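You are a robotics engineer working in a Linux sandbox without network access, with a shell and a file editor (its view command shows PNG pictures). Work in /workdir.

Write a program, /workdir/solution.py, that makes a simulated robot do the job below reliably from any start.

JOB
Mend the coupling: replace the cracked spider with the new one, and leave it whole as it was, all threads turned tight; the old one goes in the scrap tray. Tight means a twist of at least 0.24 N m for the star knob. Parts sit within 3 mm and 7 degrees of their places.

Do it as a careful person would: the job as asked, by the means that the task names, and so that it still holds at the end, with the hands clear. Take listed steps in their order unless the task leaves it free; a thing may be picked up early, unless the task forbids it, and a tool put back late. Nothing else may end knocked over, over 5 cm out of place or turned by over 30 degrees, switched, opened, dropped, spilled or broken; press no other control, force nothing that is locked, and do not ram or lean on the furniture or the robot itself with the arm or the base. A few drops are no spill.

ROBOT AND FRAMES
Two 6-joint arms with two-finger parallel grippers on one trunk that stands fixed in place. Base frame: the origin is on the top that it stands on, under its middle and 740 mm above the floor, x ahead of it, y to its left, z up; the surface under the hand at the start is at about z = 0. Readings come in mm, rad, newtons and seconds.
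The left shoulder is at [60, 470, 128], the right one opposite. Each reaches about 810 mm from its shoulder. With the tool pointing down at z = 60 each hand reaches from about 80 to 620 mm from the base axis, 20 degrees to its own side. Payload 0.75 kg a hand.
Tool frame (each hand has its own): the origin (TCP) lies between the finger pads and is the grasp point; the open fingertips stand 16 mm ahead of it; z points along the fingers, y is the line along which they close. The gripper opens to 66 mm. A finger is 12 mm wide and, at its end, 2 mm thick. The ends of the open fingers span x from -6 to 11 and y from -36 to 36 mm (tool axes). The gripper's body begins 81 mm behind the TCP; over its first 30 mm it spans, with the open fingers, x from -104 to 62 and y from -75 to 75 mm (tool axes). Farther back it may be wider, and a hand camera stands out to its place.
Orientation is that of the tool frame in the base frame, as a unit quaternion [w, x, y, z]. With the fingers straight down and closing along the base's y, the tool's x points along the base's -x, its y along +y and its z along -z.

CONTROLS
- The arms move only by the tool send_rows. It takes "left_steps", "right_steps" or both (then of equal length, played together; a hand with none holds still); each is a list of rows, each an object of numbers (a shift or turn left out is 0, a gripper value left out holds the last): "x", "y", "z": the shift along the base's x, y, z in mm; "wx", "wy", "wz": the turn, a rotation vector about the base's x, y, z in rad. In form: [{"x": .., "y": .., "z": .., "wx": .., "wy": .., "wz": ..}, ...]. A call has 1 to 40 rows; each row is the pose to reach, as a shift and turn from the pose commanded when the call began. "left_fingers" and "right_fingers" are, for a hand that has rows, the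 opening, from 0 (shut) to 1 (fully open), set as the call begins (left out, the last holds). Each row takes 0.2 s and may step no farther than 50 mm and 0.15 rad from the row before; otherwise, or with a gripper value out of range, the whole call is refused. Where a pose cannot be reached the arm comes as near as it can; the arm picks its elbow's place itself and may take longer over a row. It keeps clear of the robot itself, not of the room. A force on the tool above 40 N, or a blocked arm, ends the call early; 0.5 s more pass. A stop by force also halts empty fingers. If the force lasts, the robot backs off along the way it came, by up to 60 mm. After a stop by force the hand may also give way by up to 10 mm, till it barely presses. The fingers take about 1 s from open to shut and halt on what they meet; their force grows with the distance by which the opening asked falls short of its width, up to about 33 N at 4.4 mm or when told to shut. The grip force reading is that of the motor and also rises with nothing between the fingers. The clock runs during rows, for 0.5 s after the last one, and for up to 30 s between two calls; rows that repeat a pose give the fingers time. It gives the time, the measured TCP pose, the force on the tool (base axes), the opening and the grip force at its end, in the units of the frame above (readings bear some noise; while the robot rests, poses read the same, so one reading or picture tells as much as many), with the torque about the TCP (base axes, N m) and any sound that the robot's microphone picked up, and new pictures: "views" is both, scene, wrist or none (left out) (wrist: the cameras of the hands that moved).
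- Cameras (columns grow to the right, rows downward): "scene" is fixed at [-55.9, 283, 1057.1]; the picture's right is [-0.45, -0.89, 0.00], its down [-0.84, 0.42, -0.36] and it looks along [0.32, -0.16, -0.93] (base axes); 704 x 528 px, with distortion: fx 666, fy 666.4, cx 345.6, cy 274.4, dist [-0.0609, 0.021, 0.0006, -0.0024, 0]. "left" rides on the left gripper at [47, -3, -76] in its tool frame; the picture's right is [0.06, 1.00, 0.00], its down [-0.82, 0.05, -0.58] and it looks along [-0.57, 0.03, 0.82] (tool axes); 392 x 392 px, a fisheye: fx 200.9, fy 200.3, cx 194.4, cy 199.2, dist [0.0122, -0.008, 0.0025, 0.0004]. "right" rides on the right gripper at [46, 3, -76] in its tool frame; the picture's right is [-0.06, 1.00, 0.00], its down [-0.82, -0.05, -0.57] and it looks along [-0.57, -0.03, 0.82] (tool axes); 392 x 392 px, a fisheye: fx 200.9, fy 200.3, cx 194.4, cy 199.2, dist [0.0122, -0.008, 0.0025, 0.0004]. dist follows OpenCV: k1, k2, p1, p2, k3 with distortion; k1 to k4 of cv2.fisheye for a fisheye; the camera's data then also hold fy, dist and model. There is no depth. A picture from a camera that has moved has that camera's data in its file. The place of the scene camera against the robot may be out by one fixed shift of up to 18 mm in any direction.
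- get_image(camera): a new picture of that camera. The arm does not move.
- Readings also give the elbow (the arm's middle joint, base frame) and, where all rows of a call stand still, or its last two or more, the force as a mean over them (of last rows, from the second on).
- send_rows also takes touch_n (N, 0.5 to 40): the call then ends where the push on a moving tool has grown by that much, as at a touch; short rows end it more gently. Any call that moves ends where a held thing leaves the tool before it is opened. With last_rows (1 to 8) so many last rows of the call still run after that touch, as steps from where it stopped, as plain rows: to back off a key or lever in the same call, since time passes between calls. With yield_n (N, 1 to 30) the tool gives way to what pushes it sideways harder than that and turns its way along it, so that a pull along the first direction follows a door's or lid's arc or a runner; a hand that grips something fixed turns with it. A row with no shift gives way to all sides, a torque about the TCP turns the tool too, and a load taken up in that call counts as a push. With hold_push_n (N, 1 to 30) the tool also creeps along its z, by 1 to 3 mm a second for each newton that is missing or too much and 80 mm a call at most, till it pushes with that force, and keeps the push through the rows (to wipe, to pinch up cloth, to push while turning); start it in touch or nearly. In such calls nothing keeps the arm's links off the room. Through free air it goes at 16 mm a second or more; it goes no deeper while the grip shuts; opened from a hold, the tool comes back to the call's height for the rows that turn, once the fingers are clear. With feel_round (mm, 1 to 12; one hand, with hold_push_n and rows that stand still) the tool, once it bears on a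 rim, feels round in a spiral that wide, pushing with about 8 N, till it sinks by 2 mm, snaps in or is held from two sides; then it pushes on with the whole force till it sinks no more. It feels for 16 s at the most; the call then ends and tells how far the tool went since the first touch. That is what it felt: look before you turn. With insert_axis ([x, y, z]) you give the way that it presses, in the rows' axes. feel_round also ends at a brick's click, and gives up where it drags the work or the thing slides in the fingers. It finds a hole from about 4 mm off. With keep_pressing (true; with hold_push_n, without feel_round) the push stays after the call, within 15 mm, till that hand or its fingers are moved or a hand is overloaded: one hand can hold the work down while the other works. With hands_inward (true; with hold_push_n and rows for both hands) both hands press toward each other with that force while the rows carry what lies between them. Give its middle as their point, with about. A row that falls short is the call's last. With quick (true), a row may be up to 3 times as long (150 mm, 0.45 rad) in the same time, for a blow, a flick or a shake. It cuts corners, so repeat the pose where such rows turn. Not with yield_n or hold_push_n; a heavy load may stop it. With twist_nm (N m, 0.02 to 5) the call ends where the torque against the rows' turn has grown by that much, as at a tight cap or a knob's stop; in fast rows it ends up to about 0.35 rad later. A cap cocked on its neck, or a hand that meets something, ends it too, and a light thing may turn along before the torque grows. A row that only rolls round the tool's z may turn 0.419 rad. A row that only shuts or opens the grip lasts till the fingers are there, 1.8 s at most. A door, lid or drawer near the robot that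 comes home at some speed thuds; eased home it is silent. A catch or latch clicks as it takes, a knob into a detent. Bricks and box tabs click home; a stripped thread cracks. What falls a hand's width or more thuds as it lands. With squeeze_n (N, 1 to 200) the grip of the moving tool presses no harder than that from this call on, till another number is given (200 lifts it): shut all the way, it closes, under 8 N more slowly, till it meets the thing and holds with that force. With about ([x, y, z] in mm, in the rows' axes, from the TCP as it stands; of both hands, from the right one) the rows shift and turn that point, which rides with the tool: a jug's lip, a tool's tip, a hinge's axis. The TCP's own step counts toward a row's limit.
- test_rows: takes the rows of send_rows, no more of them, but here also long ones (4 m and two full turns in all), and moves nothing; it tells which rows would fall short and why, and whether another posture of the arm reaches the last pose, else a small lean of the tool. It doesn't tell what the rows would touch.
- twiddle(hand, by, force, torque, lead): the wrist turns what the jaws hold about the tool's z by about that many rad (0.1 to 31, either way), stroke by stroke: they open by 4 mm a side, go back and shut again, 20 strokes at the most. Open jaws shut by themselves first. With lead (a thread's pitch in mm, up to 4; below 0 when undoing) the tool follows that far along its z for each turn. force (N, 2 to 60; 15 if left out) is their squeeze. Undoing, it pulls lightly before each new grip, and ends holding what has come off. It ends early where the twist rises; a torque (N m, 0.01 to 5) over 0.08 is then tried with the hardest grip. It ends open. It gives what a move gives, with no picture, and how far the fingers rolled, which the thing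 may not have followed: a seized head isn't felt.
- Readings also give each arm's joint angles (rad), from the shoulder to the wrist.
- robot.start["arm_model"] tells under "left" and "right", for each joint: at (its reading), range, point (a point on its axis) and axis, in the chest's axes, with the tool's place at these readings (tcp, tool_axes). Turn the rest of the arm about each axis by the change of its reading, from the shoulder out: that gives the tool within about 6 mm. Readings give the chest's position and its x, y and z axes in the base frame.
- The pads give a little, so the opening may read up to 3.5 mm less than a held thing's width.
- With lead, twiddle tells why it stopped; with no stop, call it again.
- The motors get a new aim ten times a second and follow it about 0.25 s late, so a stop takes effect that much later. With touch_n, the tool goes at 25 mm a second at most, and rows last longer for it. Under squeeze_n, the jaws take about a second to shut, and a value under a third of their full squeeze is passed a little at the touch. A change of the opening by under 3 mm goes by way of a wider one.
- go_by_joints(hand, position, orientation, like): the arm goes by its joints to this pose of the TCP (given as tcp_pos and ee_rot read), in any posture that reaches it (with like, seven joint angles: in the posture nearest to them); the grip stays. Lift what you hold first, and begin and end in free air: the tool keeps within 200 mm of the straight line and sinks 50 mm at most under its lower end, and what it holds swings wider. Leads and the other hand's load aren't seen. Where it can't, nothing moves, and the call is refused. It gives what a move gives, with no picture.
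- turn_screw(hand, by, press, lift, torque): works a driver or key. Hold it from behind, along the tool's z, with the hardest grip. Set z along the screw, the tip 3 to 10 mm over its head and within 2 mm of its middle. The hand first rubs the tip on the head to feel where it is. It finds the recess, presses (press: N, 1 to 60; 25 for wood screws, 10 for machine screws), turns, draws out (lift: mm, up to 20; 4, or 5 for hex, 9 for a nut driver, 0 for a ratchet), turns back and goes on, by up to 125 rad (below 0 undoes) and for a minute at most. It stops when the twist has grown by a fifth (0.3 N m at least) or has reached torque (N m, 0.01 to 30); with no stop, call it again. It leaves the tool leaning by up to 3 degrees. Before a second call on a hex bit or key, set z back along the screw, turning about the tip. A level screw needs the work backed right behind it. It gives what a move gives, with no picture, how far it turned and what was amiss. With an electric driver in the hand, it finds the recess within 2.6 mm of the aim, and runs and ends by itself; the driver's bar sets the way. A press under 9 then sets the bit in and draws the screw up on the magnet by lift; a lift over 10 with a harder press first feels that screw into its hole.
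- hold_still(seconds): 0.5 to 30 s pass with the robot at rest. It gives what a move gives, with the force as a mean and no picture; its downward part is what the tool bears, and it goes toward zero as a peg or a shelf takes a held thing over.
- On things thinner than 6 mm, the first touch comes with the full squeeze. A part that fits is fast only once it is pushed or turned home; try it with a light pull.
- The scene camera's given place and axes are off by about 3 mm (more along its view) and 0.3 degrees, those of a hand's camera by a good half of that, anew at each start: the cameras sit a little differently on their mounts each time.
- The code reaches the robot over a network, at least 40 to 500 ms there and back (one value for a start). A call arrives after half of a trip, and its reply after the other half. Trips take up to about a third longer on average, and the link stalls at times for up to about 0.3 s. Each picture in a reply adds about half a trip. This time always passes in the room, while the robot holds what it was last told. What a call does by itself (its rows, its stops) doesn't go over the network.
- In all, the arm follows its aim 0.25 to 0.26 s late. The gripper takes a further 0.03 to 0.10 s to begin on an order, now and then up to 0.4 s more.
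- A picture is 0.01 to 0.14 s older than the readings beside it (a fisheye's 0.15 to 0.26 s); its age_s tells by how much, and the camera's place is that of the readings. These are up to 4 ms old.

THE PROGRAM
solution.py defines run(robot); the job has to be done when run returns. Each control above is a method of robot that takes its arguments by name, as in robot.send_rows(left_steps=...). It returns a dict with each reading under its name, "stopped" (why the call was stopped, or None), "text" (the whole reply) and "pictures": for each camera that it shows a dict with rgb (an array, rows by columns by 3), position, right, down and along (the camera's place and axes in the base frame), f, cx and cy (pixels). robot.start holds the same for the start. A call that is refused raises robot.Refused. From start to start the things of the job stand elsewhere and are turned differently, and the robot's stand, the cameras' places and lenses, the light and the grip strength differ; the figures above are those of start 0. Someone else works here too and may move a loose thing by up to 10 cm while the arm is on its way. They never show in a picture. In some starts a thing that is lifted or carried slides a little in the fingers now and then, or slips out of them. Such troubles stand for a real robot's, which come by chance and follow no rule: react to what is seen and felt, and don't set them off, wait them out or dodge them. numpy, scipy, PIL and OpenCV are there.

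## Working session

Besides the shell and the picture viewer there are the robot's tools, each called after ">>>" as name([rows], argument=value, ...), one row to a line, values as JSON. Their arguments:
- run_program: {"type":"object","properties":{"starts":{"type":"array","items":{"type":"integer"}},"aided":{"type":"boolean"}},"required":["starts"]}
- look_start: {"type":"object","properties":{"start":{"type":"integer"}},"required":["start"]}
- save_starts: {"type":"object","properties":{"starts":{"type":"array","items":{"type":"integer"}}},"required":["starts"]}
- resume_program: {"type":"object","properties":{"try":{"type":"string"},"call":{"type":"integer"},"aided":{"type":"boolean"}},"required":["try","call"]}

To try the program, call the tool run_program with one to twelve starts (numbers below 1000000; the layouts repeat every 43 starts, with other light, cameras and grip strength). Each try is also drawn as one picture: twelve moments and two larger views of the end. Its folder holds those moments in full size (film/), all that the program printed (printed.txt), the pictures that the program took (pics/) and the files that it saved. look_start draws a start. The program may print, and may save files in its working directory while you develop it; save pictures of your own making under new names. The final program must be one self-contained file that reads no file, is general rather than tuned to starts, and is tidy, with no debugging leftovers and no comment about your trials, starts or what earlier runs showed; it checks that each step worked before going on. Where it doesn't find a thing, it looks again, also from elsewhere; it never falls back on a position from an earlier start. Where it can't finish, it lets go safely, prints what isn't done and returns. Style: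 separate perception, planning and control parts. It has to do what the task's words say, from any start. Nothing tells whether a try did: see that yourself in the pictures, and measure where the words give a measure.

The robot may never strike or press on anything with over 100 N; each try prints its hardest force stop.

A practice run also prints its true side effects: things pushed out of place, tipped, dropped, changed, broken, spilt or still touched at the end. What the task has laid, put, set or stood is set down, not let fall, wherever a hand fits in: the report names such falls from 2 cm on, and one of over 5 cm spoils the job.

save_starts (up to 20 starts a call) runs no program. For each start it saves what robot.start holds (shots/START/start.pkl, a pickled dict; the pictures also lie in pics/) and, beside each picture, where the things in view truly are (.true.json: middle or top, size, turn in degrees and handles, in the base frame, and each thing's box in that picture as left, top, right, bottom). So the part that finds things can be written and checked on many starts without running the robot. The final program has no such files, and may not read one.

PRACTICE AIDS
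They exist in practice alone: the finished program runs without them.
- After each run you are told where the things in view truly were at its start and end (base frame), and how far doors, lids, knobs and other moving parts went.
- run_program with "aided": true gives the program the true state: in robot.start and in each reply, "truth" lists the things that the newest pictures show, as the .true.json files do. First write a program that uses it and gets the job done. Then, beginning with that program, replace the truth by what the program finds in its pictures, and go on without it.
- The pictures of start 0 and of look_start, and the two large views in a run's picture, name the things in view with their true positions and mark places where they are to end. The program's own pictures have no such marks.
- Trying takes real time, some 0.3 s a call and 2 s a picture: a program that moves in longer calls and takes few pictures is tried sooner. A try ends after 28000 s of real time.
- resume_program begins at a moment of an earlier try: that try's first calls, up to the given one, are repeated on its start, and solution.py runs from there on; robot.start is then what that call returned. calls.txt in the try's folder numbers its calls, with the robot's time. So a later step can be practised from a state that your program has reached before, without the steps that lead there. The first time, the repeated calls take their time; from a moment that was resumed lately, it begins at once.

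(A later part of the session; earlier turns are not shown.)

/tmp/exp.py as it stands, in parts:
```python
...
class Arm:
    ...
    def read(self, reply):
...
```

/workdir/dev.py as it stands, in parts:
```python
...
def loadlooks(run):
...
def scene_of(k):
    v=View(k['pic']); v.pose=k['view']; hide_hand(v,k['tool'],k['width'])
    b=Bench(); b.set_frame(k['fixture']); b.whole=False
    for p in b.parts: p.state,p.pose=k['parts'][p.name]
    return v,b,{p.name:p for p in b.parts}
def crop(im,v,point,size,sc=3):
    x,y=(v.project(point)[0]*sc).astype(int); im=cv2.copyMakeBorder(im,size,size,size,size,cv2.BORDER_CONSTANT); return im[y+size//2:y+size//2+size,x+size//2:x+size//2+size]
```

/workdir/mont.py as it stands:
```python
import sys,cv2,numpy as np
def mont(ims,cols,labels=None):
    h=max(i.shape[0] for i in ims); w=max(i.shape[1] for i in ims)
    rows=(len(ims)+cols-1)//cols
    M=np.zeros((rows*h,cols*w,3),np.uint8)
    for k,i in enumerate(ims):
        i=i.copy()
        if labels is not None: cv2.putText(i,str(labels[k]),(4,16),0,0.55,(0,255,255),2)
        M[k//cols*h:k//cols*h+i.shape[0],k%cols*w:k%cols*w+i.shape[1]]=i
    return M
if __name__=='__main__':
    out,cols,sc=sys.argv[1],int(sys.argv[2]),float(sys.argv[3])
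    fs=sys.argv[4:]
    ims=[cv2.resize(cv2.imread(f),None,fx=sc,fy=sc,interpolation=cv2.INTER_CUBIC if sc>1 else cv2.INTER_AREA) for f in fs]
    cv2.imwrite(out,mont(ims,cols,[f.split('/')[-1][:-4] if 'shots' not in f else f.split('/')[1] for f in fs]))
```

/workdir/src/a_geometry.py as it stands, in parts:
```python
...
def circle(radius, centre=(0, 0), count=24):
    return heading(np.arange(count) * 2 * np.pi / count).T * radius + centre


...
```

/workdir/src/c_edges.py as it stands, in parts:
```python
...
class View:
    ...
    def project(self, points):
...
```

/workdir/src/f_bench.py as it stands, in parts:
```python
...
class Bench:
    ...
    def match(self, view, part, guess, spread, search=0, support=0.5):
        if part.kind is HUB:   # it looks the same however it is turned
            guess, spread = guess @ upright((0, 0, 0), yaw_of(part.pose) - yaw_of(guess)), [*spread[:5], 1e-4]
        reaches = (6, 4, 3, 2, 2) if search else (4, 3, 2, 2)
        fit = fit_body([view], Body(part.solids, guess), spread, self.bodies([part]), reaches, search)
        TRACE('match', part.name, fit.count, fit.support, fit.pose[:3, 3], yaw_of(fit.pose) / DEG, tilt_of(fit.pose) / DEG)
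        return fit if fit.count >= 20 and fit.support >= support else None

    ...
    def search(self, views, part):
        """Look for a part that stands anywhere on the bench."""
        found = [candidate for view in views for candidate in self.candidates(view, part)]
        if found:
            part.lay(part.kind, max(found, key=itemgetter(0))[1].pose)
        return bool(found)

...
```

>>> run_program(starts=[1,3,6,9,10,11,13,15,16,18,20,23], aided=true)

```text
start 1: the program ran to its end; ended at 912 s after 438 calls; force stops 0; side effects: none; picture: runs/021_start1/film.png
truly, at the start (base frame, mm): new spider middle [288.0, 248.0, 8.0], turned -93.0 degrees; upper hub middle [245.0, 50.0, 114.0], turned -90.0 degrees; bearing bridge middle [245.0, 50.0, 131.0], turned -90.0 degrees; star knob middle [245.0, 125.0, 148.0], turned -90.0 degrees; star knob middle [245.0, -25.0, 148.0], turned -90.0 degrees; cracked spider middle [245.0, 50.0, 83.0], turned -90.0 degrees; scrap tray top [345.0, -200.0, 4.0], turned -94.0 degrees; leaflet middle [500.0, 187.0, 133.0], turned -97.0 degrees; inner plate middle [305.0, -400.0, 16.0], turned -89.0 degrees; inner plate middle [365.0, -400.0, 16.0], turned -92.0 degrees; pin link middle [210.0, -505.0, 23.0], turned -93.0 degrees; plate rest middle [365.0, -400.0, 7.0], turned -90.0 degrees; inner plate middle [425.0, -400.0, 16.0], turned -89.0 degrees; bush link middle [415.0, -520.0, 14.0], turned -88.0 degrees; pin link middle [210.0, -635.0, 23.0], turned -86.0 degrees; bush link middle [419.0, -650.0, 14.0], turned -94.0 degrees
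truly, at the end (base frame, mm): new spider middle [245.0, 50.0, 83.0], turned -90.0 degrees; upper hub middle [244.0, 50.0, 114.0], turned -90.0 degrees; bearing bridge middle [244.0, 50.0, 131.0], turned -90.0 degrees; star knob middle [245.0, 125.0, 154.0], turned 138.0 degrees; star knob middle [245.0, -25.0, 154.0], turned 88.0 degrees; cracked spider middle [345.0, -200.0, 12.0], turned -4.0 degrees; scrap tray top [345.0, -200.0, 4.0], turned -94.0 degrees; inner plate middle [305.0, -400.0, 16.0], turned -89.0 degrees; pin link middle [210.0, -505.0, 23.0], turned -93.0 degrees; inner plate middle [365.0, -400.0, 16.0], turned -92.0 degrees; plate rest middle [365.0, -400.0, 7.0], turned -90.0 degrees; inner plate middle [425.0, -400.0, 16.0], turned -89.0 degrees; bush link middle [415.0, -520.0, 14.0], turned -88.0 degrees; pin link middle [210.0, -635.0, 23.0], turned -86.0 degrees; scrap tray middle [345.0, -200.0, 15.0], turned -94.0 degrees; bush link middle [419.0, -650.0, 14.0], turned -94.0 degrees
The coupling is mended.

start 3: the program ran to its end; ended at 1760 s after 650 calls; force stops 0; side effects: none; picture: runs/021_start3/film.png
truly, at the start (base frame, mm): new spider middle [359.0, 31.0, 8.0], turned 112.0 degrees; upper hub middle [245.0, -50.0, 114.0], turned -90.0 degrees; bearing bridge middle [245.0, -50.0, 131.0], turned -90.0 degrees; star knob middle [245.0, 25.0, 148.0], turned -90.0 degrees; star knob middle [245.0, -125.0, 148.0], turned -90.0 degrees; cracked spider middle [245.0, -50.0, 83.0], turned -90.0 degrees; scrap tray top [345.0, -300.0, 4.0], turned -94.0 degrees; scrap tray middle [345.0, -300.0, 15.0], turned -94.0 degrees; leaflet middle [554.0, 199.0, 133.0], turned -88.0 degrees; inner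 plate middle [305.0, -500.0, 16.0], turned -89.0 degrees; inner plate middle [365.0, -500.0, 16.0], turned -92.0 degrees; plate rest middle [365.0, -500.0, 7.0], turned -90.0 degrees; inner plate middle [425.0, -500.0, 16.0], turned -89.0 degrees
truly, at the end (base frame, mm): new spider middle [245.0, -50.0, 83.0], turned 150.0 degrees; upper hub middle [166.0, -286.0, 26.0], turned -151.0 degrees; bearing bridge middle [82.0, -197.0, 6.0], turned -90.0 degrees; star knob middle [272.0, 164.0, 11.0], turned 29.0 degrees; star knob middle [390.0, -118.0, 11.0], turned -1.0 degrees; cracked spider middle [345.0, -300.0, 12.0], turned 176.0 degrees; scrap tray top [345.0, -300.0, 4.0], turned -94.0 degrees; inner plate middle [305.0, -500.0, 16.0], turned -89.0 degrees; inner plate middle [365.0, -500.0, 16.0], turned -92.0 degrees; plate rest middle [365.0, -500.0, 7.0], turned -90.0 degrees; pin link middle [210.0, -605.0, 23.0], turned -93.0 degrees; scrap tray middle [345.0, -300.0, 15.0], turned -94.0 degrees; inner plate middle [425.0, -500.0, 16.0], turned -89.0 degrees; bush link middle [415.0, -620.0, 14.0], turned -88.0 degrees; pin link middle [210.0, -735.0, 23.0], turned -86.0 degrees
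YPE(_src->type) == CV_64FC2) && (CV_MAT_TYPE(_dst->type) == CV_32FC2 || CV_MAT_TYPE(_dst->type) == CV_64FC2) in function 'cvUndistortPointsInternal'

start 6: the program ran to its end; ended at 1110 s after 542 calls; force stops 0; side effects: none; picture: runs/021_start6/film.png
truly, at the start (base frame, mm): new spider middle [317.0, -29.0, 8.0], turned -47.0 degrees; upper hub middle [195.0, -50.0, 114.0], turned -90.0 degrees; bearing bridge middle [195.0, -50.0, 131.0], turned -90.0 degrees; star knob middle [195.0, 25.0, 148.0], turned -90.0 degrees; star knob middle [195.0, -125.0, 148.0], turned -90.0 degrees; cracked spider middle [195.0, -50.0, 83.0], turned -90.0 degrees; scrap tray top [295.0, -300.0, 4.0], turned -94.0 degrees; scrap tray middle [295.0, -300.0, 15.0], turned -94.0 degrees; leaflet middle [510.0, 23.0, 133.0], turned -90.0 degrees; inner plate middle [255.0, -500.0, 16.0], turned -89.0 degrees; inner plate middle [315.0, -500.0, 16.0], turned -92.0 degrees; plate rest middle [315.0, -500.0, 7.0], turned -90.0 degrees; inner plate middle [375.0, -500.0, 16.0], turned -89.0 degrees
truly, at the end (base frame, mm): new spider middle [195.0, -50.0, 83.0], turned -90.0 degrees; upper hub middle [195.0, -49.0, 114.0], turned 30.0 degrees; bearing bridge middle [195.0, -49.0, 131.0], turned -90.0 degrees; star knob middle [195.0, 25.0, 154.0], turned 67.0 degrees; star knob middle [195.0, -125.0, 154.0], turned -33.0 degrees; cracked spider middle [294.0, -299.0, 12.0], turned -163.0 degrees; scrap tray top [295.0, -300.0, 4.0], turned -94.0 degrees; inner plate middle [255.0, -500.0, 16.0], turned -89.0 degrees; inner plate middle [315.0, -500.0, 16.0], turned -92.0 degrees; plate rest middle [315.0, -500.0, 7.0], turned -90.0 degrees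; inner plate middle [375.0, -500.0, 16.0], turned -89.0 degrees; scrap tray middle [295.0, -300.0, 15.0], turned -94.0 degrees; pin link middle [160.0, -605.0, 23.0], turned -93.0 degrees; bush link middle [365.0, -620.0, 14.0], turned -88.0 degrees; pin link middle [160.0, -735.0, 23.0], turned -86.0 degrees; bush link middle [369.0, -750.0, 14.0], turned -94.0 degrees
The coupling is mended.

start 9: the program ran to its end; ended at 1052 s after 518 calls; force stops 0; side effects: none; picture: runs/021_start9/film.png
truly, at the start (base frame, mm): new spider middle [286.0, 268.0, 8.0], turned -23.0 degrees; upper hub middle [295.0, 0.0, 114.0], turned -90.0 degrees; bearing bridge middle [295.0, 0.0, 131.0], turned -90.0 degrees; star knob middle [295.0, 75.0, 148.0], turned -90.0 degrees; star knob middle [295.0, -75.0, 148.0], turned -90.0 degrees; cracked spider middle [295.0, 0.0, 83.0], turned -90.0 degrees; scrap tray top [395.0, -250.0, 4.0], turned -94.0 degrees; scrap tray middle [395.0, -250.0, 15.0], turned -94.0 degrees; leaflet middle [543.0, 129.0, 133.0], turned -98.0 degrees; inner plate middle [355.0, -450.0, 16.0], turned -89.0 degrees
truly, at the end (base frame, mm): new spider middle [295.0, 0.0, 83.0], turned 90.0 degrees; upper hub middle [295.0, 0.0, 114.0], turned 29.0 degrees; bearing bridge middle [295.0, 0.0, 131.0], turned -90.0 degrees; star knob middle [295.0, 75.0, 155.0], turned 3.0 degrees; star knob middle [295.0, -75.0, 154.0], turned 80.0 degrees; cracked spider middle [393.0, -251.0, 12.0], turned 176.0 degrees; scrap tray top [395.0, -250.0, 4.0], turned -94.0 degrees; inner plate middle [355.0, -450.0, 16.0], turned -89.0 degrees; pin link middle [260.0, -555.0, 23.0], turned -93.0 degrees; inner plate middle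 [415.0, -450.0, 16.0], turned -92.0 degrees; plate rest middle [415.0, -450.0, 7.0], turned -90.0 degrees; inner plate middle [475.0, -450.0, 16.0], turned -89.0 degrees; scrap tray middle [395.0, -250.0, 15.0], turned -94.0 degrees; pin link middle [260.0, -685.0, 23.0], turned -86.0 degrees; bush link middle [465.0, -570.0, 14.0], turned -88.0 degrees; bush link middle [469.0, -700.0, 14.0], turned -94.0 degrees
The coupling is mended.

start 10: the program ran to its end; ended at 938 s after 375 calls; force stops 0; side effects: none; picture: runs/021_start10/film.png
truly, at the start (base frame, mm): new spider middle [337.0, 252.0, 8.0], turned -142.0 degrees; upper hub middle [245.0, -50.0, 114.0], turned -90.0 degrees; bearing bridge middle [245.0, -50.0, 131.0], turned -90.0 degrees; star knob middle [245.0, 25.0, 148.0], turned -90.0 degrees; star knob middle [245.0, -125.0, 148.0], turned -90.0 degrees; cracked spider middle [245.0, -50.0, 83.0], turned -90.0 degrees; scrap tray top [345.0, -300.0, 4.0], turned -94.0 degrees; scrap tray middle [345.0, -300.0, 15.0], turned -94.0 degrees; leaflet middle [525.0, 181.0, 133.0], turned -91.0 degrees; inner plate middle [305.0, -500.0, 16.0], turned -89.0 degrees; inner plate middle [365.0, -500.0, 16.0], turned -92.0 degrees; plate rest middle [365.0, -500.0, 7.0], turned -90.0 degrees; inner plate middle [425.0, -500.0, 16.0], turned -89.0 degrees
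truly, at the end (base frame, mm): new spider middle [245.0, -50.0, 83.0], turned -150.0 degrees; upper hub middle [461.0, -185.0, 37.0], turned -149.0 degrees; bearing bridge middle [326.0, -104.0, 6.0], turned -90.0 degrees; star knob middle [182.0, 182.0, 11.0], turned -61.0 degrees; star knob middle [94.0, -185.0, 11.0], turned -30.0 degrees; cracked spider middle [345.0, -299.0, 12.0], turned 177.0 degrees; scrap tray top [345.0, -300.0, 4.0], turned -94.0 degrees; inner plate middle [305.0, -500.0, 16.0], turned -89.0 degrees; inner plate middle [365.0, -500.0, 16.0], turned -92.0 degrees; plate rest middle [365.0, -500.0, 7.0], turned -90.0 degrees; pin link middle [210.0, -605.0, 23.0], turned -93.0 degrees; scrap tray middle [345.0, -300.0, 15.0], turned -94.0 degrees; inner plate middle [425.0, -500.0, 16.0], turned -89.0 degrees; bush link middle [415.0, -620.0, 14.0], turned -88.0 degrees; pin link middle [210.0, -735.0, 23.0], turned -86.0 degrees; leaflet middle [525.0, 181.0, 133.0], turned -91.0 degrees
Stopped, as neither hand can get at the upper hub. Not done: fit the upper hub; fit the bridge; screw the left star knob tight; screw the right star knob tight; move the hands clear.

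start 11: the program ran to its end; ended at 1557 s after 691 calls; force stops 0; side effects: none; picture: runs/021_start11/film.png
truly, at the start (base frame, mm): new spider middle [199.0, 165.0, 8.0], turned 145.0 degrees; upper hub middle [195.0, -50.0, 114.0], turned -90.0 degrees; bearing bridge middle [195.0, -50.0, 131.0], turned -90.0 degrees; star knob middle [195.0, 25.0, 148.0], turned -90.0 degrees; star knob middle [195.0, -125.0, 148.0], turned -90.0 degrees; cracked spider middle [195.0, -50.0, 83.0], turned -90.0 degrees; scrap tray top [295.0, -300.0, 4.0], turned -94.0 degrees; scrap tray middle [295.0, -300.0, 15.0], turned -94.0 degrees; inner plate middle [255.0, -500.0, 16.0], turned -89.0 degrees; inner plate middle [315.0, -500.0, 16.0], turned -92.0 degrees; plate rest middle [315.0, -500.0, 7.0], turned -90.0 degrees; inner plate middle [375.0, -500.0, 16.0], turned -89.0 degrees; leaflet middle [508.0, 97.0, 133.0], turned -88.0 degrees
truly, at the end (base frame, mm): new spider middle [195.0, -50.0, 83.0], turned -30.0 degrees; upper hub middle [194.0, -50.0, 114.0], turned 31.0 degrees; bearing bridge middle [195.0, -50.0, 131.0], turned -90.0 degrees; star knob middle [195.0, 25.0, 154.0], turned 129.0 degrees; star knob middle [-69.0, -367.0, 11.0], turned 57.0 degrees; cracked spider middle [294.0, -301.0, 12.0], turned 176.0 degrees; scrap tray top [295.0, -300.0, 4.0], turned -94.0 degrees; inner plate middle [255.0, -500.0, 16.0], turned -89.0 degrees; inner plate middle [315.0, -500.0, 16.0], turned -92.0 degrees; plate rest middle [315.0, -500.0, 7.0], turned -90.0 degrees; inner plate middle [375.0, -500.0, 16.0], turned -89.0 degrees; scrap tray middle [295.0, -300.0, 15.0], turned -94.0 degrees; pin link middle [160.0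, -605.0, 23.0], turned -93.0 degrees; pin link middle [160.0, -735.0, 23.0], turned -86.0 degrees; bush link middle [369.0, -750.0, 14.0], turned -94.0 degrees
Stopped, as neither hand can get at the right star knob. Not done: screw the right star knob tight; move the hands clear.

start 13: the program ran to its end; ended at 1461 s after 675 calls; force stops 0; side effects: none; picture: runs/021_start13/film.png
truly, at the start (base frame, mm): new spider middle [126.0, 105.0, 8.0], turned -94.0 degrees; upper hub middle [245.0, 50.0, 114.0], turned -90.0 degrees; bearing bridge middle [245.0, 50.0, 131.0], turned -90.0 degrees; star knob middle [245.0, 125.0, 148.0], turned -90.0 degrees; star knob middle [245.0, -25.0, 148.0], turned -90.0 degrees; cracked spider middle [245.0, 50.0, 83.0], turned -90.0 degrees; scrap tray top [291.0, -109.0, 4.0], turned -175.0 degrees; scrap tray middle [291.0, -109.0, 15.0], turned -175.0 degrees; leaflet middle [543.0, 239.0, 133.0], turned -90.0 degrees; inner plate middle [305.0, -400.0, 16.0], turned -89.0 degrees
truly, at the end (base frame, mm): new spider middle [245.0, 50.0, 83.0], turned 30.0 degrees; upper hub middle [245.0, 50.0, 114.0], turned 31.0 degrees; bearing bridge middle [244.0, 51.0, 131.0], turned -90.0 degrees; star knob middle [245.0, 125.0, 154.0], turned -161.0 degrees; star knob middle [245.0, -25.0, 154.0], turned -153.0 degrees; cracked spider middle [291.0, -109.0, 12.0], turned 154.0 degrees; scrap tray top [291.0, -109.0, 4.0], turned -175.0 degrees; inner plate middle [305.0, -400.0, 16.0], turned -89.0 degrees; pin link middle [210.0, -505.0, 23.0], turned -93.0 degrees; inner plate middle [365.0, -400.0, 16.0], turned -92.0 degrees; plate rest middle [365.0, -400.0, 7.0], turned -90.0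 degrees; inner plate middle [425.0, -400.0, 16.0], turned -89.0 degrees; pin link middle [210.0, -635.0, 23.0], turned -86.0 degrees; bush link middle [415.0, -520.0, 14.0], turned -88.0 degrees; bush link middle [419.0, -650.0, 14.0], turned -94.0 degrees; leaflet middle [543.0, 239.0, 133.0], turned -90.0 degrees
The coupling is mended.

start 15: the program ran to its end; ended at 654 s after 318 calls; force stops 0; side effects: none; picture: runs/021_start15/film.png
truly, at the start (base frame, mm): new spider middle [378.0, 249.0, 8.0], turned -169.0 degrees; upper hub middle [295.0, 50.0, 114.0], turned -90.0 degrees; bearing bridge middle [295.0, 50.0, 131.0], turned -90.0 degrees; star knob middle [295.0, 125.0, 148.0], turned -90.0 degrees; star knob middle [295.0, -25.0, 148.0], turned -90.0 degrees; cracked spider middle [295.0, 50.0, 83.0], turned -90.0 degrees; scrap tray top [395.0, -200.0, 4.0], turned -94.0 degrees; scrap tray middle [395.0, -200.0, 15.0], turned -94.0 degrees; leaflet middle [559.0, 253.0, 133.0], turned -100.0 degrees; inner plate middle [355.0, -400.0, 16.0], turned -89.0 degrees
truly, at the end (base frame, mm): new spider middle [295.0, 50.0, 83.0], turned -90.0 degrees; upper hub middle [168.0, 196.0, 22.0], turned -147.0 degrees; bearing bridge middle [147.0, 4.0, 6.0], turned -90.0 degrees; star knob middle [144.0, 172.0, 11.0], turned -30.0 degrees; star knob middle [210.0, -165.0, 11.0], turned 1.0 degrees; cracked spider middle [395.0, -201.0, 12.0], turned -4.0 degrees; scrap tray top [396.0, -199.0, 4.0], turned -94.0 degrees; pin link middle [260.0, -505.0, 23.0], turned -93.0 degrees; inner plate middle [355.0, -400.0, 16.0], turned -89.0 degrees; inner plate middle [415.0, -400.0, 16.0], turned -92.0 degrees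; plate rest middle [415.0, -400.0, 7.0], turned -90.0 degrees; pin link middle [260.0, -635.0, 23.0], turned -86.0 degrees; inner plate middle [475.0, -400.0, 16.0], turned -89.0 degrees; bush link middle [465.0, -520.0, 14.0], turned -88.0 degrees; scrap tray middle [396.0, -199.0, 15.0], turned -94.0 degrees; bush link middle [469.0, -650.0, 14.0], turned -94.0 degrees
Stopped, as neither hand can get at the upper hub. Not done: fit the upper hub; fit the bridge; screw the left star knob tight; screw the right star knob tight; move the hands clear.

start 16: the program ran to its end; ended at 1143 s after 527 calls; force stops 0; side effects: none; picture: runs/021_start16/film.png
truly, at the start (base frame, mm): new spider middle [250.0, 261.0, 8.0], turned 180.0 degrees; upper hub middle [245.0, 50.0, 114.0], turned -90.0 degrees; bearing bridge middle [245.0, 50.0, 131.0], turned -90.0 degrees; star knob middle [245.0, 125.0, 148.0], turned -90.0 degrees; star knob middle [245.0, -25.0, 148.0], turned -90.0 degrees; cracked spider middle [245.0, 50.0, 83.0], turned -90.0 degrees; scrap tray top [345.0, -200.0, 4.0], turned -94.0 degrees; leaflet middle [499.0, 282.0, 133.0], turned -69.0 degrees; scrap tray middle [345.0, -200.0, 15.0], turned -94.0 degrees; inner plate middle [305.0, -400.0, 16.0], turned -89.0 degrees
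truly, at the end (base frame, mm): new spider middle [245.0, 50.0, 83.0], turned 89.0 degrees; upper hub middle [244.0, 50.0, 114.0], turned 29.0 degrees; bearing bridge middle [334.0, -30.0, 6.0], turned -91.0 degrees; star knob middle [104.0, 188.0, 11.0], turned -90.0 degrees; star knob middle [157.0, -166.0, 11.0], turned -60.0 degrees; cracked spider middle [345.0, -200.0, 12.0], turned -4.0 degrees; scrap tray top [346.0, -199.0, 4.0], turned -94.0 degrees; inner plate middle [305.0, -400.0, 16.0], turned -89.0 degrees; pin link middle [210.0, -505.0, 23.0], turned -93.0 degrees; inner plate middle [365.0, -400.0, 16.0], turned -92.0 degrees; plate rest middle [365.0, -400.0, 7.0], turned -90.0 degrees; inner plate middle [425.0, -400.0, 16.0], turned -89.0 degrees; pin link middle [210.0, -635.0, 23.0], turned -86.0 degrees; bush link middle [415.0, -520.0, 14.0], turned -88.0 degrees; leaflet middle [499.0, 282.0, 133.0], turned -69.0 degrees; scrap tray middle [346.0, -199.0, 15.0], turned -94.0 degrees
Stopped, as neither hand can get at the bridge. Not done: fit the bridge; screw the left star knob tight; screw the right star knob tight; move the hands clear.

start 18: the program ran to its end; ended at 862 s after 451 calls; force stops 0; side effects: none; picture: runs/021_start18/film.png
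truly, at the start (base frame, mm): new spider middle [314.0, 206.0, 8.0], turned 38.0 degrees; upper hub middle [245.0, -50.0, 114.0], turned -90.0 degrees; bearing bridge middle [245.0, -50.0, 131.0], turned -90.0 degrees; star knob middle [245.0, 25.0, 148.0], turned -90.0 degrees; star knob middle [245.0, -125.0, 148.0], turned -90.0 degrees; cracked spider middle [245.0, -50.0, 83.0], turned -90.0 degrees; scrap tray top [345.0, -300.0, 4.0], turned -94.0 degrees; scrap tray middle [345.0, -300.0, 15.0], turned -94.0 degrees; inner plate middle [305.0, -500.0, 16.0], turned -89.0 degrees; leaflet middle [508.0, 116.0, 133.0], turned -98.0 degrees; inner plate middle [365.0, -500.0, 16.0], turned -92.0 degrees; plate rest middle [365.0, -500.0, 7.0], turned -90.0 degrees; inner plate middle [425.0, -500.0, 16.0], turned -89.0 degrees
truly, at the end (base frame, mm): new spider middle [245.0, -50.0, 83.0], turned -29.0 degrees; upper hub middle [245.0, -50.0, 114.0], turned -89.0 degrees; bearing bridge middle [245.0, -51.0, 131.0], turned -90.0 degrees; star knob middle [245.0, 25.0, 154.0], turned -167.0 degrees; star knob middle [245.0, -125.0, 154.0], turned -158.0 degrees; cracked spider middle [345.0, -301.0, 12.0], turned -165.0 degrees; scrap tray top [345.0, -300.0, 4.0], turned -94.0 degrees; inner plate middle [305.0, -500.0, 16.0], turned -89.0 degrees; inner plate middle [365.0, -500.0, 16.0], turned -92.0 degrees; plate rest middle [365.0, -500.0, 7.0], turned -90.0 degrees; pin link middle [210.0, -605.0, 23.0], turned -93.0 degrees; scrap tray middle [345.0, -300.0, 15.0], turned -94.0 degrees; inner plate middle [425.0, -500.0, 16.0], turned -89.0 degrees; bush link middle [415.0, -620.0, 14.0], turned -88.0 degrees; pin link middle [210.0, -735.0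, 23.0], turned -86.0 degrees
The coupling is mended.

start 20: the program ran to its end; ended at 985 s after 451 calls; force stops 0; side effects: none; picture: runs/021_start20/film.png
truly, at the start (base frame, mm): new spider middle [187.0, 162.0, 8.0], turned 87.0 degrees; upper hub middle [295.0, 100.0, 114.0], turned -90.0 degrees; bearing bridge middle [295.0, 100.0, 131.0], turned -90.0 degrees; star knob middle [295.0, 175.0, 148.0], turned -90.0 degrees; star knob middle [295.0, 25.0, 148.0], turned -90.0 degrees; cracked spider middle [295.0, 100.0, 83.0], turned -90.0 degrees; scrap tray top [395.0, -150.0, 4.0], turned -94.0 degrees; pin link middle [260.0, -455.0, 23.0], turned -93.0 degrees; inner plate middle [355.0, -350.0, 16.0], turned -89.0 degrees; pin link middle [260.0, -585.0, 23.0], turned -86.0 degrees; inner plate middle [415.0, -350.0, 16.0], turned -92.0 degrees; bush link middle [465.0, -470.0, 14.0], turned -88.0 degrees; plate rest middle [415.0, -350.0, 7.0], turned -90.0 degrees; inner plate middle [475.0, -350.0, 16.0], turned -89.0 degrees; bush link middle [469.0, -600.0, 14.0], turned -94.0 degrees; leaflet middle [583.0, 329.0, 133.0], turned -86.0 degrees
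truly, at the end (base frame, mm): new spider middle [295.0, 100.0, 83.0], turned 149.0 degrees; upper hub middle [295.0, 100.0, 114.0], turned -92.0 degrees; bearing bridge middle [295.0, 100.0, 131.0], turned -90.0 degrees; star knob middle [295.0, 175.0, 154.0], turned 30.0 degrees; star knob middle [295.0, 25.0, 154.0], turned 81.0 degrees; cracked spider middle [394.0, -151.0, 12.0], turned 165.0 degrees; scrap tray top [395.0, -150.0, 4.0], turned -94.0 degrees; pin link middle [260.0, -455.0, 23.0], turned -93.0 degrees; inner plate middle [355.0, -350.0, 16.0], turned -89.0 degrees; pin link middle [260.0, -585.0, 23.0], turned -86.0 degrees; inner plate middle [415.0, -350.0, 16.0], turned -92.0 degrees; plate rest middle [415.0, -350.0, 7.0], turned -90.0 degrees; bush link middle [465.0, -470.0, 14.0], turned -88.0 degrees; inner plate middle [475.0, -350.0, 16.0], turned -89.0 degrees; pin cap middle [260.0, -705.0, 8.0], turned 90.0 degrees; bush link middle [469.0, -600.0, 14.0], turned -94.0 degrees
The coupling is mended.

start 23: the program ran to its end; ended at 1233 s after 604 calls; force stops 0; side effects: none; picture: runs/021_start23/film.png
truly, at the start (base frame, mm): new spider middle [257.0, -41.0, 8.0], turned 80.0 degrees; upper hub middle [295.0, 100.0, 114.0], turned -90.0 degrees; bearing bridge middle [295.0, 100.0, 131.0], turned -90.0 degrees; star knob middle [295.0, 175.0, 148.0], turned -90.0 degrees; star knob middle [295.0, 25.0, 148.0], turned -90.0 degrees; cracked spider middle [295.0, 100.0, 83.0], turned -90.0 degrees; scrap tray top [395.0, -150.0, 4.0], turned -94.0 degrees; pin link middle [260.0, -455.0, 23.0], turned -93.0 degrees; inner plate middle [355.0, -350.0, 16.0], turned -89.0 degrees; pin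 link middle [260.0, -585.0, 23.0], turned -86.0 degrees; leaflet middle [527.0, 309.0, 133.0], turned -88.0 degrees; inner plate middle [415.0, -350.0, 16.0], turned -92.0 degrees; bush link middle [465.0, -470.0, 14.0], turned -88.0 degrees; plate rest middle [415.0, -350.0, 7.0], turned -90.0 degrees; inner plate middle [475.0, -350.0, 16.0], turned -89.0 degrees; bush link middle [469.0, -600.0, 14.0], turned -94.0 degrees
truly, at the end (base frame, mm): new spider middle [295.0, 100.0, 83.0], turned 89.0 degrees; upper hub middle [295.0, 99.0, 114.0], turned 29.0 degrees; bearing bridge middle [295.0, 100.0, 131.0], turned -90.0 degrees; star knob middle [295.0, 175.0, 154.0], turned -31.0 degrees; star knob middle [295.0, 25.0, 155.0], turned 16.0 degrees; cracked spider middle [394.0, -151.0, 12.0], turned 176.0 degrees; scrap tray top [395.0, -150.0, 4.0], turned -94.0 degrees; pin link middle [260.0, -455.0, 23.0], turned -93.0 degrees; inner plate middle [355.0, -350.0, 16.0], turned -89.0 degrees; pin link middle [260.0, -585.0, 23.0], turned -86.0 degrees; inner plate middle [415.0, -350.0, 16.0], turned -92.0 degrees; plate rest middle [415.0, -350.0, 7.0], turned -90.0 degrees; bush link middle [465.0, -470.0, 14.0], turned -88.0 degrees; leaflet middle [527.0, 309.0, 133.0], turned -88.0 degrees; inner plate middle [475.0, -350.0, 16.0], turned -89.0 degrees; pin cap middle [260.0, -705.0, 8.0], turned 90.0 degrees
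The coupling is mended.
```

```bash
cd /workdir; for s in 1 3 6 9 10 11 13 15 16 18 20 23; do echo "== $s"; grep -E "EVENT DROP|MISHAP|HUNT|lies|FAILED|CPU" runs/021_start$s/trace.txt | cut -c1-130 | head -30; done
```

```text
== 1
[185] EVENT DROP upper hub [238.6   49.   101.45]
[188] MISHAP injected drop
[190] HUNT upper hub
[438] CPU 20.24
== 3
[294] EVENT DROP upper hub [214.62 -84.75 111.17]
[297] MISHAP injected drop
[299] HUNT upper hub
[307] lies upper hub [ 127.99 -124.14   21.69] 97.1 -134.77 rest 105.0
[309] lies bridge [  88.74 -197.18    5.56] 0.73 90.44 rest 0.0
[338] HUNT upper hub
[347] lies upper hub [ 191.   -250.33   26.3 ] 92.07 118.23 rest 90.0
[377] HUNT upper hub
[386] lies upper hub [ 187.65 -265.66   26.2 ] 92.33 119.48 rest 105.0
[413] HUNT upper hub
[422] lies upper hub [ 185.4  -262.66   27.34] 79.48 120.24 rest 75.0
[437] MISHAP the upper hub is not where it was
[439] HUNT upper hub
[449] lies upper hub [ 186.64 -264.39   26.19] 91.62 119.64 rest 105.0
[474] HUNT upper hub
[483] lies upper hub [ 186.29 -265.56   25.76] 90.2 119.24 rest 90.0
[510] HUNT upper hub
[519] lies upper hub [ 187.52 -261.59   25.46] 91.97 119.43 rest 105.0
[545] HUNT upper hub
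[650] FAILED Traceback (most recent call last):
[650] CPU 111.8
== 6
[177] EVENT DROP bridge [ 238.37 -110.12  155.44]
[180] MISHAP injected drop
[182] HUNT bridge
[192] lies bridge [ 340.69 -133.88    7.46] 0.54 54.39 rest 0.0
[197] lies new spider [324.32 -27.39   8.38] 0.39 12.82 rest 0.0
[203] lies scrap tray [ 298.86 -299.06   15.79] 0.74 86.58 rest 0.0
[300] EVENT DROP upper hub [ 128.09 -205.71   44.05]
[303] MISHAP injected drop
[305] HUNT upper hub
[315] lies upper hub [ 128.59 -204.84   15.21] 0.0 19.0 rest 0.0
[322] lies right star knob [  46.34 -182.47   12.6 ] 0.26 30.59 rest 0.0
[362] MISHAP the bridge has been moved
[364] HUNT bridge
[383] lies bridge [ 341.39 -131.07    6.5 ] 0.44 54.49 rest 0.0
[385] MISHAP the bridge has been moved
[387] HUNT bridge
[398] lies bridge [ 329.29 -148.64    6.6 ] 0.62 54.45 rest 0.0
[542] CPU 46.91
== 9
[201] EVENT DROP upper hub [ 243.89 -238.32   43.13]
[204] MISHAP injected drop
[206] HUNT upper hub
[216] lies upper hub [ 213.29 -295.47   27.45] 114.91 -119.05 rest 114.5
[223] lies scrap tray [ 388.93 -252.87   13.46] 2.16 85.22 rest 0.0
[331] HUNT upper hub
[340] lies upper hub [ 170.44 -279.52   25.71] 90.43 150.71 rest 90.0
[370] HUNT upper hub
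[380] lies upper hub [ 245.69 -223.15   16.1 ] 0.0 -3.0 rest 0.0
[518] CPU 34.49
== 10
[162] EVENT DROP bridge [311.71 -92.76 141.04]
[165] MISHAP injected drop
[167] HUNT bridge
[177] lies bridge [ 319.51 -100.86    5.11] 0.86 90.53 rest 0.0
[184] lies scrap tray [ 340.23 -297.02   13.69] 1.03 86.25 rest 0.0
[314] EVENT DROP upper hub [ 382.36 -135.75   61.2 ]
[317] MISHAP injected drop
[319] HUNT upper hub
[364] lies upper hub [262.55  20.78  13.9 ] 32.96 -134.14 rest 30.0
[371] lies bridge [ 319.51 -100.54    4.86] 0.96 -89.52 rest 0.0
[371] FAILED neither hand can get at the upper hub
[375] CPU 51.9
== 11
[195] EVENT DROP upper hub [171.08 -74.51 101.11]
[198] MISHAP injected drop
[200] HUNT upper hub
[208] lies upper hub [  34.03 -142.25   23.04] 90.61 42.03 rest 90.0
[212] HUNT right star knob
[216] lies right star knob [ -57.08 -354.22   15.05] 49.88 -171.16 rest 50.0
[222] lies bridge [327.38 -85.62   5.79] 0.43 90.13 rest 0.0
[287] MISHAP the fingers came down on something at the new spider
[354] HUNT upper hub
[363] lies upper hub [ 115.17 -234.4    25.08] 91.25 150.03 rest 75.0
[397] HUNT upper hub
[406] lies upper hub [ 116.61 -238.08   25.17] 90.15 120.43 rest 75.0
[433] HUNT upper hub
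[442] lies upper hub [ 116.85 -235.24   24.8 ] 90.39 120.61 rest 90.0
[470] HUNT upper hub
[479] lies upper hub [ 116.28 -251.39   24.96] 90.25 120.27 rest 105.0
[508] HUNT upper hub
[517] lies upper hub [ 115.77 -234.2    25.11] 89.94 119.99 rest 90.0
[544] HUNT upper hub
[552] lies upper hub [  42.04 -177.4    15.31] 0.0 -48.0 rest 0.0
[686] FAILED neither hand can get at the right star knob
[691] CPU 54.58
== 13
[197] EVENT DROP upper hub [344.84 173.8   43.86]
[200] MISHAP injected drop
[202] HUNT upper hub
[211] lies upper hub [344.62 242.99  27.61] 114.14 88.73 rest 114.5
[217] lies left star knob [287.53 251.77  14.7 ] 0.07 -91.08 rest 0.0
[333] HUNT upper hub
[341] lies upper hub [354.14 321.3   27.67] 90.05 88.5 rest 90.0
[373] HUNT upper hub
[381] lies upper hub [345.84 357.82  18.7 ] 0.0 -37.0 rest 0.0
[546] MISHAP the right star knob did not go home
[548] HUNT right star knob
[559] lies right star knob [ 117.4  -180.95   13.8 ] 0.26 31.43 rest 0.0
[625] MISHAP the right star knob did not go home
[627] HUNT right star knob
[638] lies right star knob [ 116.51 -179.65   13.33] 0.27 30.23 rest 0.0
[675] CPU 43.98
== 15
[174] EVENT DROP upper hub [231.91 149.17  70.36]
[177] MISHAP injected drop
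[179] HUNT upper hub
[190] lies upper hub [180.13 187.98  25.82] 114.82 145.16 rest 114.5
[197] lies left star knob [144.96 170.82  14.14] 0.16 -151.59 rest 0.0
[314] FAILED neither hand can get at the upper hub
[318] CPU 23.34
== 16
[183] EVENT DROP upper hub [160.1  140.24  64.03]
[186] MISHAP injected drop
[188] HUNT upper hub
[199] lies upper hub [146.01 144.21  15.75] 0.0 14.0 rest 0.0
[205] lies left star knob [106.07 186.98  13.32] 0.18 -145.35 rest 0.0
[367] MISHAP the upper hub did not go home
[369] HUNT upper hub
[379] lies upper hub [160.42 281.53  16.81] 0.0 0.0 rest 0.0
[455] MISHAP the upper hub did not go home
[457] HUNT upper hub
[466] lies upper hub [246.28 265.14  16.96] 0.0 -38.0 rest 0.0
[509] MISHAP the bridge has been moved
[511] HUNT bridge
[523] lies bridge [337.14 -32.08   5.84] 0.17 89.69 rest 0.0
[523] FAILED neither hand can get at the bridge
[527] CPU 39.1
== 18
[150] EVENT DROP bridge [ 488.21 -195.12   64.71]
[153] MISHAP injected drop
[155] HUNT bridge
[164] lies bridge [ 491.52 -195.67    3.34] 0.52 8.71 rest 0.0
[170] lies scrap tray [ 348.29 -301.83   15.36] 0.61 86.52 rest 0.0
[183] EVENT DROP upper hub [246.1  -51.58 101.35]
[186] MISHAP injected drop
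[188] HUNT upper hub
[242] MISHAP the new spider has been moved
[244] HUNT new spider
[253] lies new spider [342.62 149.37   5.89] 0.2 32.66 rest 0.0
[266] MISHAP the place for the new spider is not free
[271] MISHAP the place for the new spider is not free
[276] MISHAP the place for the new spider is not free
[451] CPU 28.85
== 20
[160] EVENT DROP bridge [286.28 100.58 160.38]
[163] MISHAP injected drop
[165] HUNT bridge
[173] lies bridge [124.02 163.65  10.01] 27.12 104.98 rest 0.0
[179] lies new spider [165.99 172.32   6.76] 0.38 64.51 rest 0.0
[192] EVENT DROP upper hub [299.85  95.62 102.49]
[195] MISHAP injected drop
[197] HUNT upper hub
[451] CPU 28.18
== 23
[196] EVENT DROP upper hub [233.91 155.42  95.01]
[199] MISHAP injected drop
[201] HUNT upper hub
[218] lies upper hub [133.59 188.09  27.95] 90.24 33.57 rest 90.0
[223] lies bridge [ 46.02 192.42   2.5 ] 0.56 -89.62 rest 0.0
[374] HUNT upper hub
[383] lies upper hub [174.87 275.69  16.29] 0.0 -35.0 rest 0.0
[430] EVENT DROP bridge [252.74 118.6  142.99]
[433] MISHAP injected drop
[435] HUNT bridge
[443] lies bridge [143.61 109.26   5.03] 0.79 84.78 rest 0.0
[449] HUNT left star knob
[459] lies left star knob [ 99.78 208.13  14.51] 49.75 -46.6 rest 50.0
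[533] HUNT left star knob
[543] lies left star knob [145.56 182.4   12.94] 0.41 30.65 rest 0.0
[604] CPU 50.96
```

```bash
cd /workdir; cat tr.sh; ./tr.sh runs/021_start16 325 368 "settle|route|register" 170 | head -90
```

```text
#!/bin/bash
# tr.sh run from to [exclude-regex] [width]
awk -v a=$2 -v b=$3 '{ if (match($0,/^\[[0-9]+\]/)) n=substr($0,2,RLENGTH-2)+0; if (n>=a && n<=b) print }' /workdir/runs/$1/trace.txt | grep -v -E "${4:-settle|register|  sink}" | cut -c1-${5:-170}awk: fatal: cannot open file `/workdir/runs/runs/021_start16/trace.txt' for reading: No such file or directory
```

```bash
cd /workdir; ./tr.sh 021_start16 186 207 "settle|route|register|match|sink" 150 | head -30; echo ...; ./tr.sh 021_start16 325 382 "settle|route|register|sink|match" 170 | head -90
```

```text
[186] MISHAP injected drop
[188] HUNT upper hub
[199] identify upper hub 3 [75, 0, -35] 75 -4
[199] jaws 14 0.03 0.02
[199] lies upper hub [146.01 144.21  15.75] 0.0 14.0 rest 0.0
[205] identify left star knob 3 [18, -46, -41, 7] 18 0
[205] lies left star knob [106.07 186.98  13.32] 0.18 -145.35 rest 0.0
[205] STEP put the cracked spider in the scrap tray 466.0 337.3
...
[325]    TRUTH upper hub (245.0, 48.0, 128.0) -38.0 0 [91.0, 165.0]
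[325] offered upper hub 14.57 6.0 -0.15
[326]    TRUTH upper hub (245.0, 48.0, 128.0) -36.0 0 [91.0, 165.0]
[326] offered upper hub 14.56 8.0 -0.14
[327]    TRUTH upper hub (245.0, 49.0, 128.0) -42.0 0 [91.0, 165.0]
[327] offered upper hub 14.47 0.0 0.18
[328]    TRUTH new spider (245.0, 49.0, 83.0) 90.0 0 [75.0, 91.0]
[328]    TRUTH upper hub (243.0, 51.0, 128.0) -45.0 0 [91.0, 165.0]
[328] offered upper hub 14.52 0.0 -0.04
[329]    TRUTH upper hub (243.0, 50.0, 128.0) -45.0 0 [91.0, 165.0]
[330]    TRUTH upper hub (236.0, 48.0, 132.0) -47.0 1 [95.0, 170.0]
[331]    TRUTH upper hub (237.0, 48.0, 139.0) -44.0 2 [101.0, 177.0]
[332]    TRUTH upper hub (244.0, 50.0, 142.0) -43.0 2 [104.0, 179.0]
[333]    TRUTH upper hub (244.0, 50.0, 143.0) -43.0 2 [105.0, 180.0]
[333] grip upper hub 67 68 0.58 [-0.37  0.3  36.4 ] [ 0.67 -0.4 ] -119.87 51.2
[334]    TRUTH upper hub (244.0, 51.0, 129.0) -43.0 1 [91.0, 166.0]
[335]    TRUTH upper hub (246.0, 50.0, 129.0) -43.0 1 [92.0, 167.0]
[336]    TRUTH upper hub (245.0, 49.0, 134.0) -43.0 1 [96.0, 171.0]
[337]    TRUTH upper hub (245.0, 51.0, 130.0) -43.0 1 [92.0, 168.0]
[338]    TRUTH upper hub (246.0, 50.0, 132.0) -43.0 1 [95.0, 170.0]
[340] grip upper hub 67 75 0.6 [-0.38  0.33 36.37] [ 0.68 -0.41] -119.87 51.2
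[340] over seat [0.46 0.06 0.15] [ 0.19 -0.12  0.09]
[341]    TRUTH upper hub (245.0, 50.0, 129.0) -43.0 1 [92.0, 167.0]
[343] offered upper hub 14.52 0.0 -0.01
[344] offered upper hub 14.37 2.0 -0.1
[345]    TRUTH upper hub (245.0, 49.0, 128.0) -39.0 0 [91.0, 165.0]
[345] offered upper hub 14.47 4.0 -0.07
[346] offered upper hub 14.37 -2.0 0.12
[347] offered upper hub 14.75 -4.0 0.11
[348]    TRUTH upper hub (245.0, 49.0, 128.0) -48.0 0 [91.0, 165.0]
[348] offered upper hub 14.79 -6.0 0.16
[349]    TRUTH upper hub (246.0, 50.0, 128.0) -50.0 0 [91.0, 165.0]
[349] offered upper hub 14.77 -8.0 0.14
[350] offered upper hub 14.46 6.0 -0.16
[351]    TRUTH upper hub (246.0, 48.0, 128.0) -36.0 0 [91.0, 165.0]
[351] offered upper hub 14.45 8.0 -0.06
[352]    TRUTH upper hub (246.0, 48.0, 128.0) -42.0 0 [91.0, 165.0]
[352] offered upper hub 14.45 0.0 0.16
[353]    TRUTH upper hub (243.0, 49.0, 128.0) -46.0 0 [91.0, 165.0]
[353] offered upper hub 14.46 0.0 0.03
[355]    TRUTH upper hub (244.0, 50.0, 135.0) -46.0 1 [98.0, 173.0]
[355] spot upper hub 0 3.5 [160. 280.] 47.94 2.38
[356]    TRUTH upper hub (161.0, 282.0, 67.0) -12.0 3 [29.0, 105.0]
[357]    TRUTH upper hub (158.0, 283.0, 76.0) -12.0 1 [39.0, 114.0]
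[358]    TRUTH upper hub (159.0, 283.0, 77.0) -12.0 1 [39.0, 115.0]
[358] grip upper hub 86 88 0.73 [-0.46  0.17 36.32] [ 0.67 -0.2 ] -119.87 51.2
[359]    TRUTH upper hub (158.0, 283.0, 39.0) -13.0 1 [1.0, 77.0]
[360]    TRUTH upper hub (159.0, 281.0, 43.0) -12.0 1 [5.0, 80.0]
[361]    TRUTH upper hub (159.0, 282.0, 39.0) -12.0 1 [1.0, 76.0]
[362]    TRUTH upper hub (159.0, 281.0, 37.0) -12.0 1 [0.0, 75.0]
[363]    TRUTH upper hub (159.0, 281.0, 37.0) -12.0 0 [0.0, 74.0]
[365]    TRUTH upper hub (158.0, 281.0, 37.0) -12.0 0 [0.0, 74.0]
[367] MISHAP the upper hub did not go home
[369] HUNT upper hub
[379] identify upper hub 2 [107, -25, -20] 107 46
[379] jaws 0 0.04 0.03
[379] lies upper hub [160.42 281.53  16.81] 0.0 0.0 rest 0.0
[379] fetch upper hub [0.39, 0.22, inf]
[379] hold left -120.0 0.0 0.0
```

```bash
cd /workdir; cat dev.py; grep -h "jaws" runs/02[01]_*/trace.txt | wc -l; for f in runs/02[01]_*/trace.txt; do awk -v f=$f '/TRUTH upper hub/{t=$0} / jaws /{print f, $0, "|", t}' $f; done | sed 's/runs\///; s/\/trace.txt//; s/ *TRUTH upper hub//' | cut -c1-120
```

```text
import pickle,sys,glob,json,time,os
for _f in sorted(glob.glob('/workdir/src/*.py')): exec(compile(open(_f).read(),_f,'exec'))
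np.set_printoptions(precision=2,suppress=True,linewidth=200)
from mont import mont
def draw(view,bodies,sc=3,others=(),edges=True):
    im=cv2.resize(view.rgb[...,::-1].astype(np.uint8),None,fx=sc,fy=sc,interpolation=cv2.INTER_CUBIC)
    m=cv2.resize(view.open.astype(np.uint8),None,fx=sc,fy=sc,interpolation=cv2.INTER_NEAREST)
    cs,_=cv2.findContours(m,cv2.RETR_LIST,cv2.CHAIN_APPROX_NONE); cv2.drawContours(im,cs,-1,(255,0,255),1)
    for b in bodies:
        o=outline_of(view,b,[x for x in list(bodies)+list(others) if x is not b])
        if len(o.points)==0: continue
        px,ac=o.in_picture(view,b.pose); off,w=find_edges(view,px,ac,o.steps,2)
        for p,f,ww in zip(px,off,w):
            c=(0,255,0) if ww>0.3 and abs(f)<1 else (0,0,255)
            q=np.rint((p+0.5)*sc-0.5).astype(int); im[max(q[1],0):q[1]+2,max(q[0],0):q[0]+2]=c
    return im
def loadpic(path):
    p=json.load(open(path[:-4]+'.json')); p['rgb']=cv2.imread(path)[...,::-1]; return p
def loadlog(d):
    f=open(glob.glob(f'/workdir/runs/{d}*')[0]+'/log.pkl','rb'); out=[]
    try:
        while True: out.append(pickle.load(f))
    except (EOFError,pickle.UnpicklingError): pass
    return out
def TRACE(*a): print(*[round(x,2) if isinstance(x,float) else x for x in a])
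KINDS={'left star knob':KNOB,'right star knob':KNOB,'bridge':BRIDGE,'upper hub':HUB,'cracked spider':OLD_SPIDER,'new spider':NEW_SPIDER,'scrap tray':TRAY}
def fat(r):
    for p in r['pictures'].values():
        if p['rgb'].ndim<3: p['rgb']=cv2.imdecode(p['rgb'],1)
    return r
def loadlooks(run):
    L=loadlog(run+'/..' if False else run) if False else None
    d='/workdir/runs/'+run; out=[]; L=[]
    for name,dst in (('log.pkl',L),('looks.pkl',out)):
        f=open(d+'/'+name,'rb')
        try:
            while True: dst.append(pickle.load(f))
        except (EOFError,pickle.UnpicklingError): pass
    for k in out: r=L[k['call']][2]; k['pic']=fat(r)['pictures'][k['side']]; k['truth']=r.get('truth'); k['run']=run
    return out
def scene_of(k):
    v=View(k['pic']); v.pose=k['view']; hide_hand(v,k['tool'],k['width'])
    b=Bench(); b.set_frame(k['fixture']); b.whole=False
    for p in b.parts: p.state,p.pose=k['parts'][p.name]
    return v,b,{p.name:p for p in b.parts}
def crop(im,v,point,size,sc=3):
    x,y=(v.project(point)[0]*sc).astype(int); im=cv2.copyMakeBorder(im,size,size,size,size,cv2.BORDER_CONSTANT); return im[y+size//2:y+size//2+size,x+size//2:x+size//2+size]
17
020_start0 [208] jaws 28 0.09 0.02 | [195] (123.0, 163.0, 37.0) -91.0 0 [0.0, 74.0]
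020_start12 [195] jaws -28 0.06 0.01 | [182] (173.0, 165.0, 37.0) -29.0 0 [0.0, 74.0]
020_start14 [229] jaws 17 0.12 0.02 | [216] (221.0, -182.0, 37.0) -104.0 0 [0.0, 74.0]
020_start17 [322] jaws -49 0.06 0.01 | [310] (219.0, 236.0, 37.0) -168.0 0 [0.0, 74.0]
020_start19 [281] jaws 7 0.08 0.01 | [272] (381.0, -61.0, 37.0) -111.0 0 [0.0, 74.0]
020_start4 [300] jaws 56 0.09 0.02 | [288] (205.0, 272.0, 37.0) -65.0 0 [0.0, 74.0]
020_start5 [233] jaws -59 0.1 0.01 | [221] (204.0, 284.0, 37.0) -59.0 0 [0.0, 74.0]
020_start7 [212] jaws -37 0.05 0.01 | [199] (429.0, -121.0, 37.0) -158.0 0 [0.0, 74.0]
020_start8 [347] jaws 54 0.07 0.02 | [338] (46.0, -147.0, 37.0) 174.0 0 [0.0, 74.0]
021_start11 [552] jaws -48 0.05 0.0 | [543] (36.0, -182.0, 37.0) -48.0 0 [0.0, 74.0]
021_start13 [381] jaws -37 0.07 0.01 | [372] (339.0, 357.0, 37.0) -155.0 0 [0.0, 74.0]
021_start16 [199] jaws 14 0.03 0.02 | [184] (143.0, 144.0, 37.0) -59.0 0 [0.0, 74.0]
021_start16 [379] jaws 0 0.04 0.03 | [365] (158.0, 281.0, 37.0) -12.0 0 [0.0, 74.0]
021_start16 [466] jaws -38 0.05 0.01 | [451] (244.0, 265.0, 37.0) 79.0 0 [0.0, 74.0]
021_start23 [383] jaws -35 0.03 0.0 | [373] (174.0, 275.0, 37.0) 82.0 0 [0.0, 74.0]
021_start6 [315] jaws 19 0.07 0.01 | [301] (125.0, -206.0, 37.0) -101.0 0 [0.0, 74.0]
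021_start9 [380] jaws -3 0.1 0.02 | [369] (252.0, -221.0, 37.0) -4.0 0 [0.0, 74.0]
```

```bash
cd /workdir; cat > t40.py <<'E'
from dev import *
import dev,re
dev.TRACE=lambda *a:None
def cases():
    for d in sorted(glob.glob('runs/02*_start*')):
        L=open(d+'/trace.txt').read().split('\n'); K=None; t=None
        for i,l in enumerate(L):
            m=re.search(r'TRUTH upper hub \((.*)\) (\S+) ',l)
            if m: t=(eval(m[1]),float(m[2]))
            m=re.match(r'\[(\d+)\] jaws',l)
            if m:
                c=int(m[1]); n=int(L[i-1].split()[4]); K=K or loadlooks(d[5:])
                ks=[k for k in K if k['call']<=c][-n:]; p=np.array(re.search(r'hub \[(.*?)\]',L[i+1])[1].split(),float)-[0,0,16.3]
                yield d[5:],c,[scene_of(k)[0] for k in ks],p,t
if __name__=='__main__':
    C=list(cases()); pickle.dump([(r,c,[v.__dict__ for v in V],p,t) for r,c,V,p,t in C],open('jaws.pkl','wb'))
    ims=[]
    for r,c,V,p,t in C:
        if r=='021_start16' or r=='021_start23':
            row=[]
            for v in V:
                im=cv2.resize(np.clip(v.rgb[...,::-1]*1.5,0,255).astype(np.uint8),None,fx=4,fy=4,interpolation=cv2.INTER_CUBIC)
                for q in v.project(p+np.c_[circle(25.7,count=24),np.full(24,6)]): cv2.circle(im,tuple(((q+.5)*4).astype(int)),1,(0,0,255),-1)
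                row.append(crop(im,v,p+[0,0,20],320,4))
            ims.append(np.hstack(row+[row[0]*0]*(3-len(row))))
    cv2.imwrite('v/p.png',np.vstack(ims))
E
python3 t40.py
```

```text
(no output)
```

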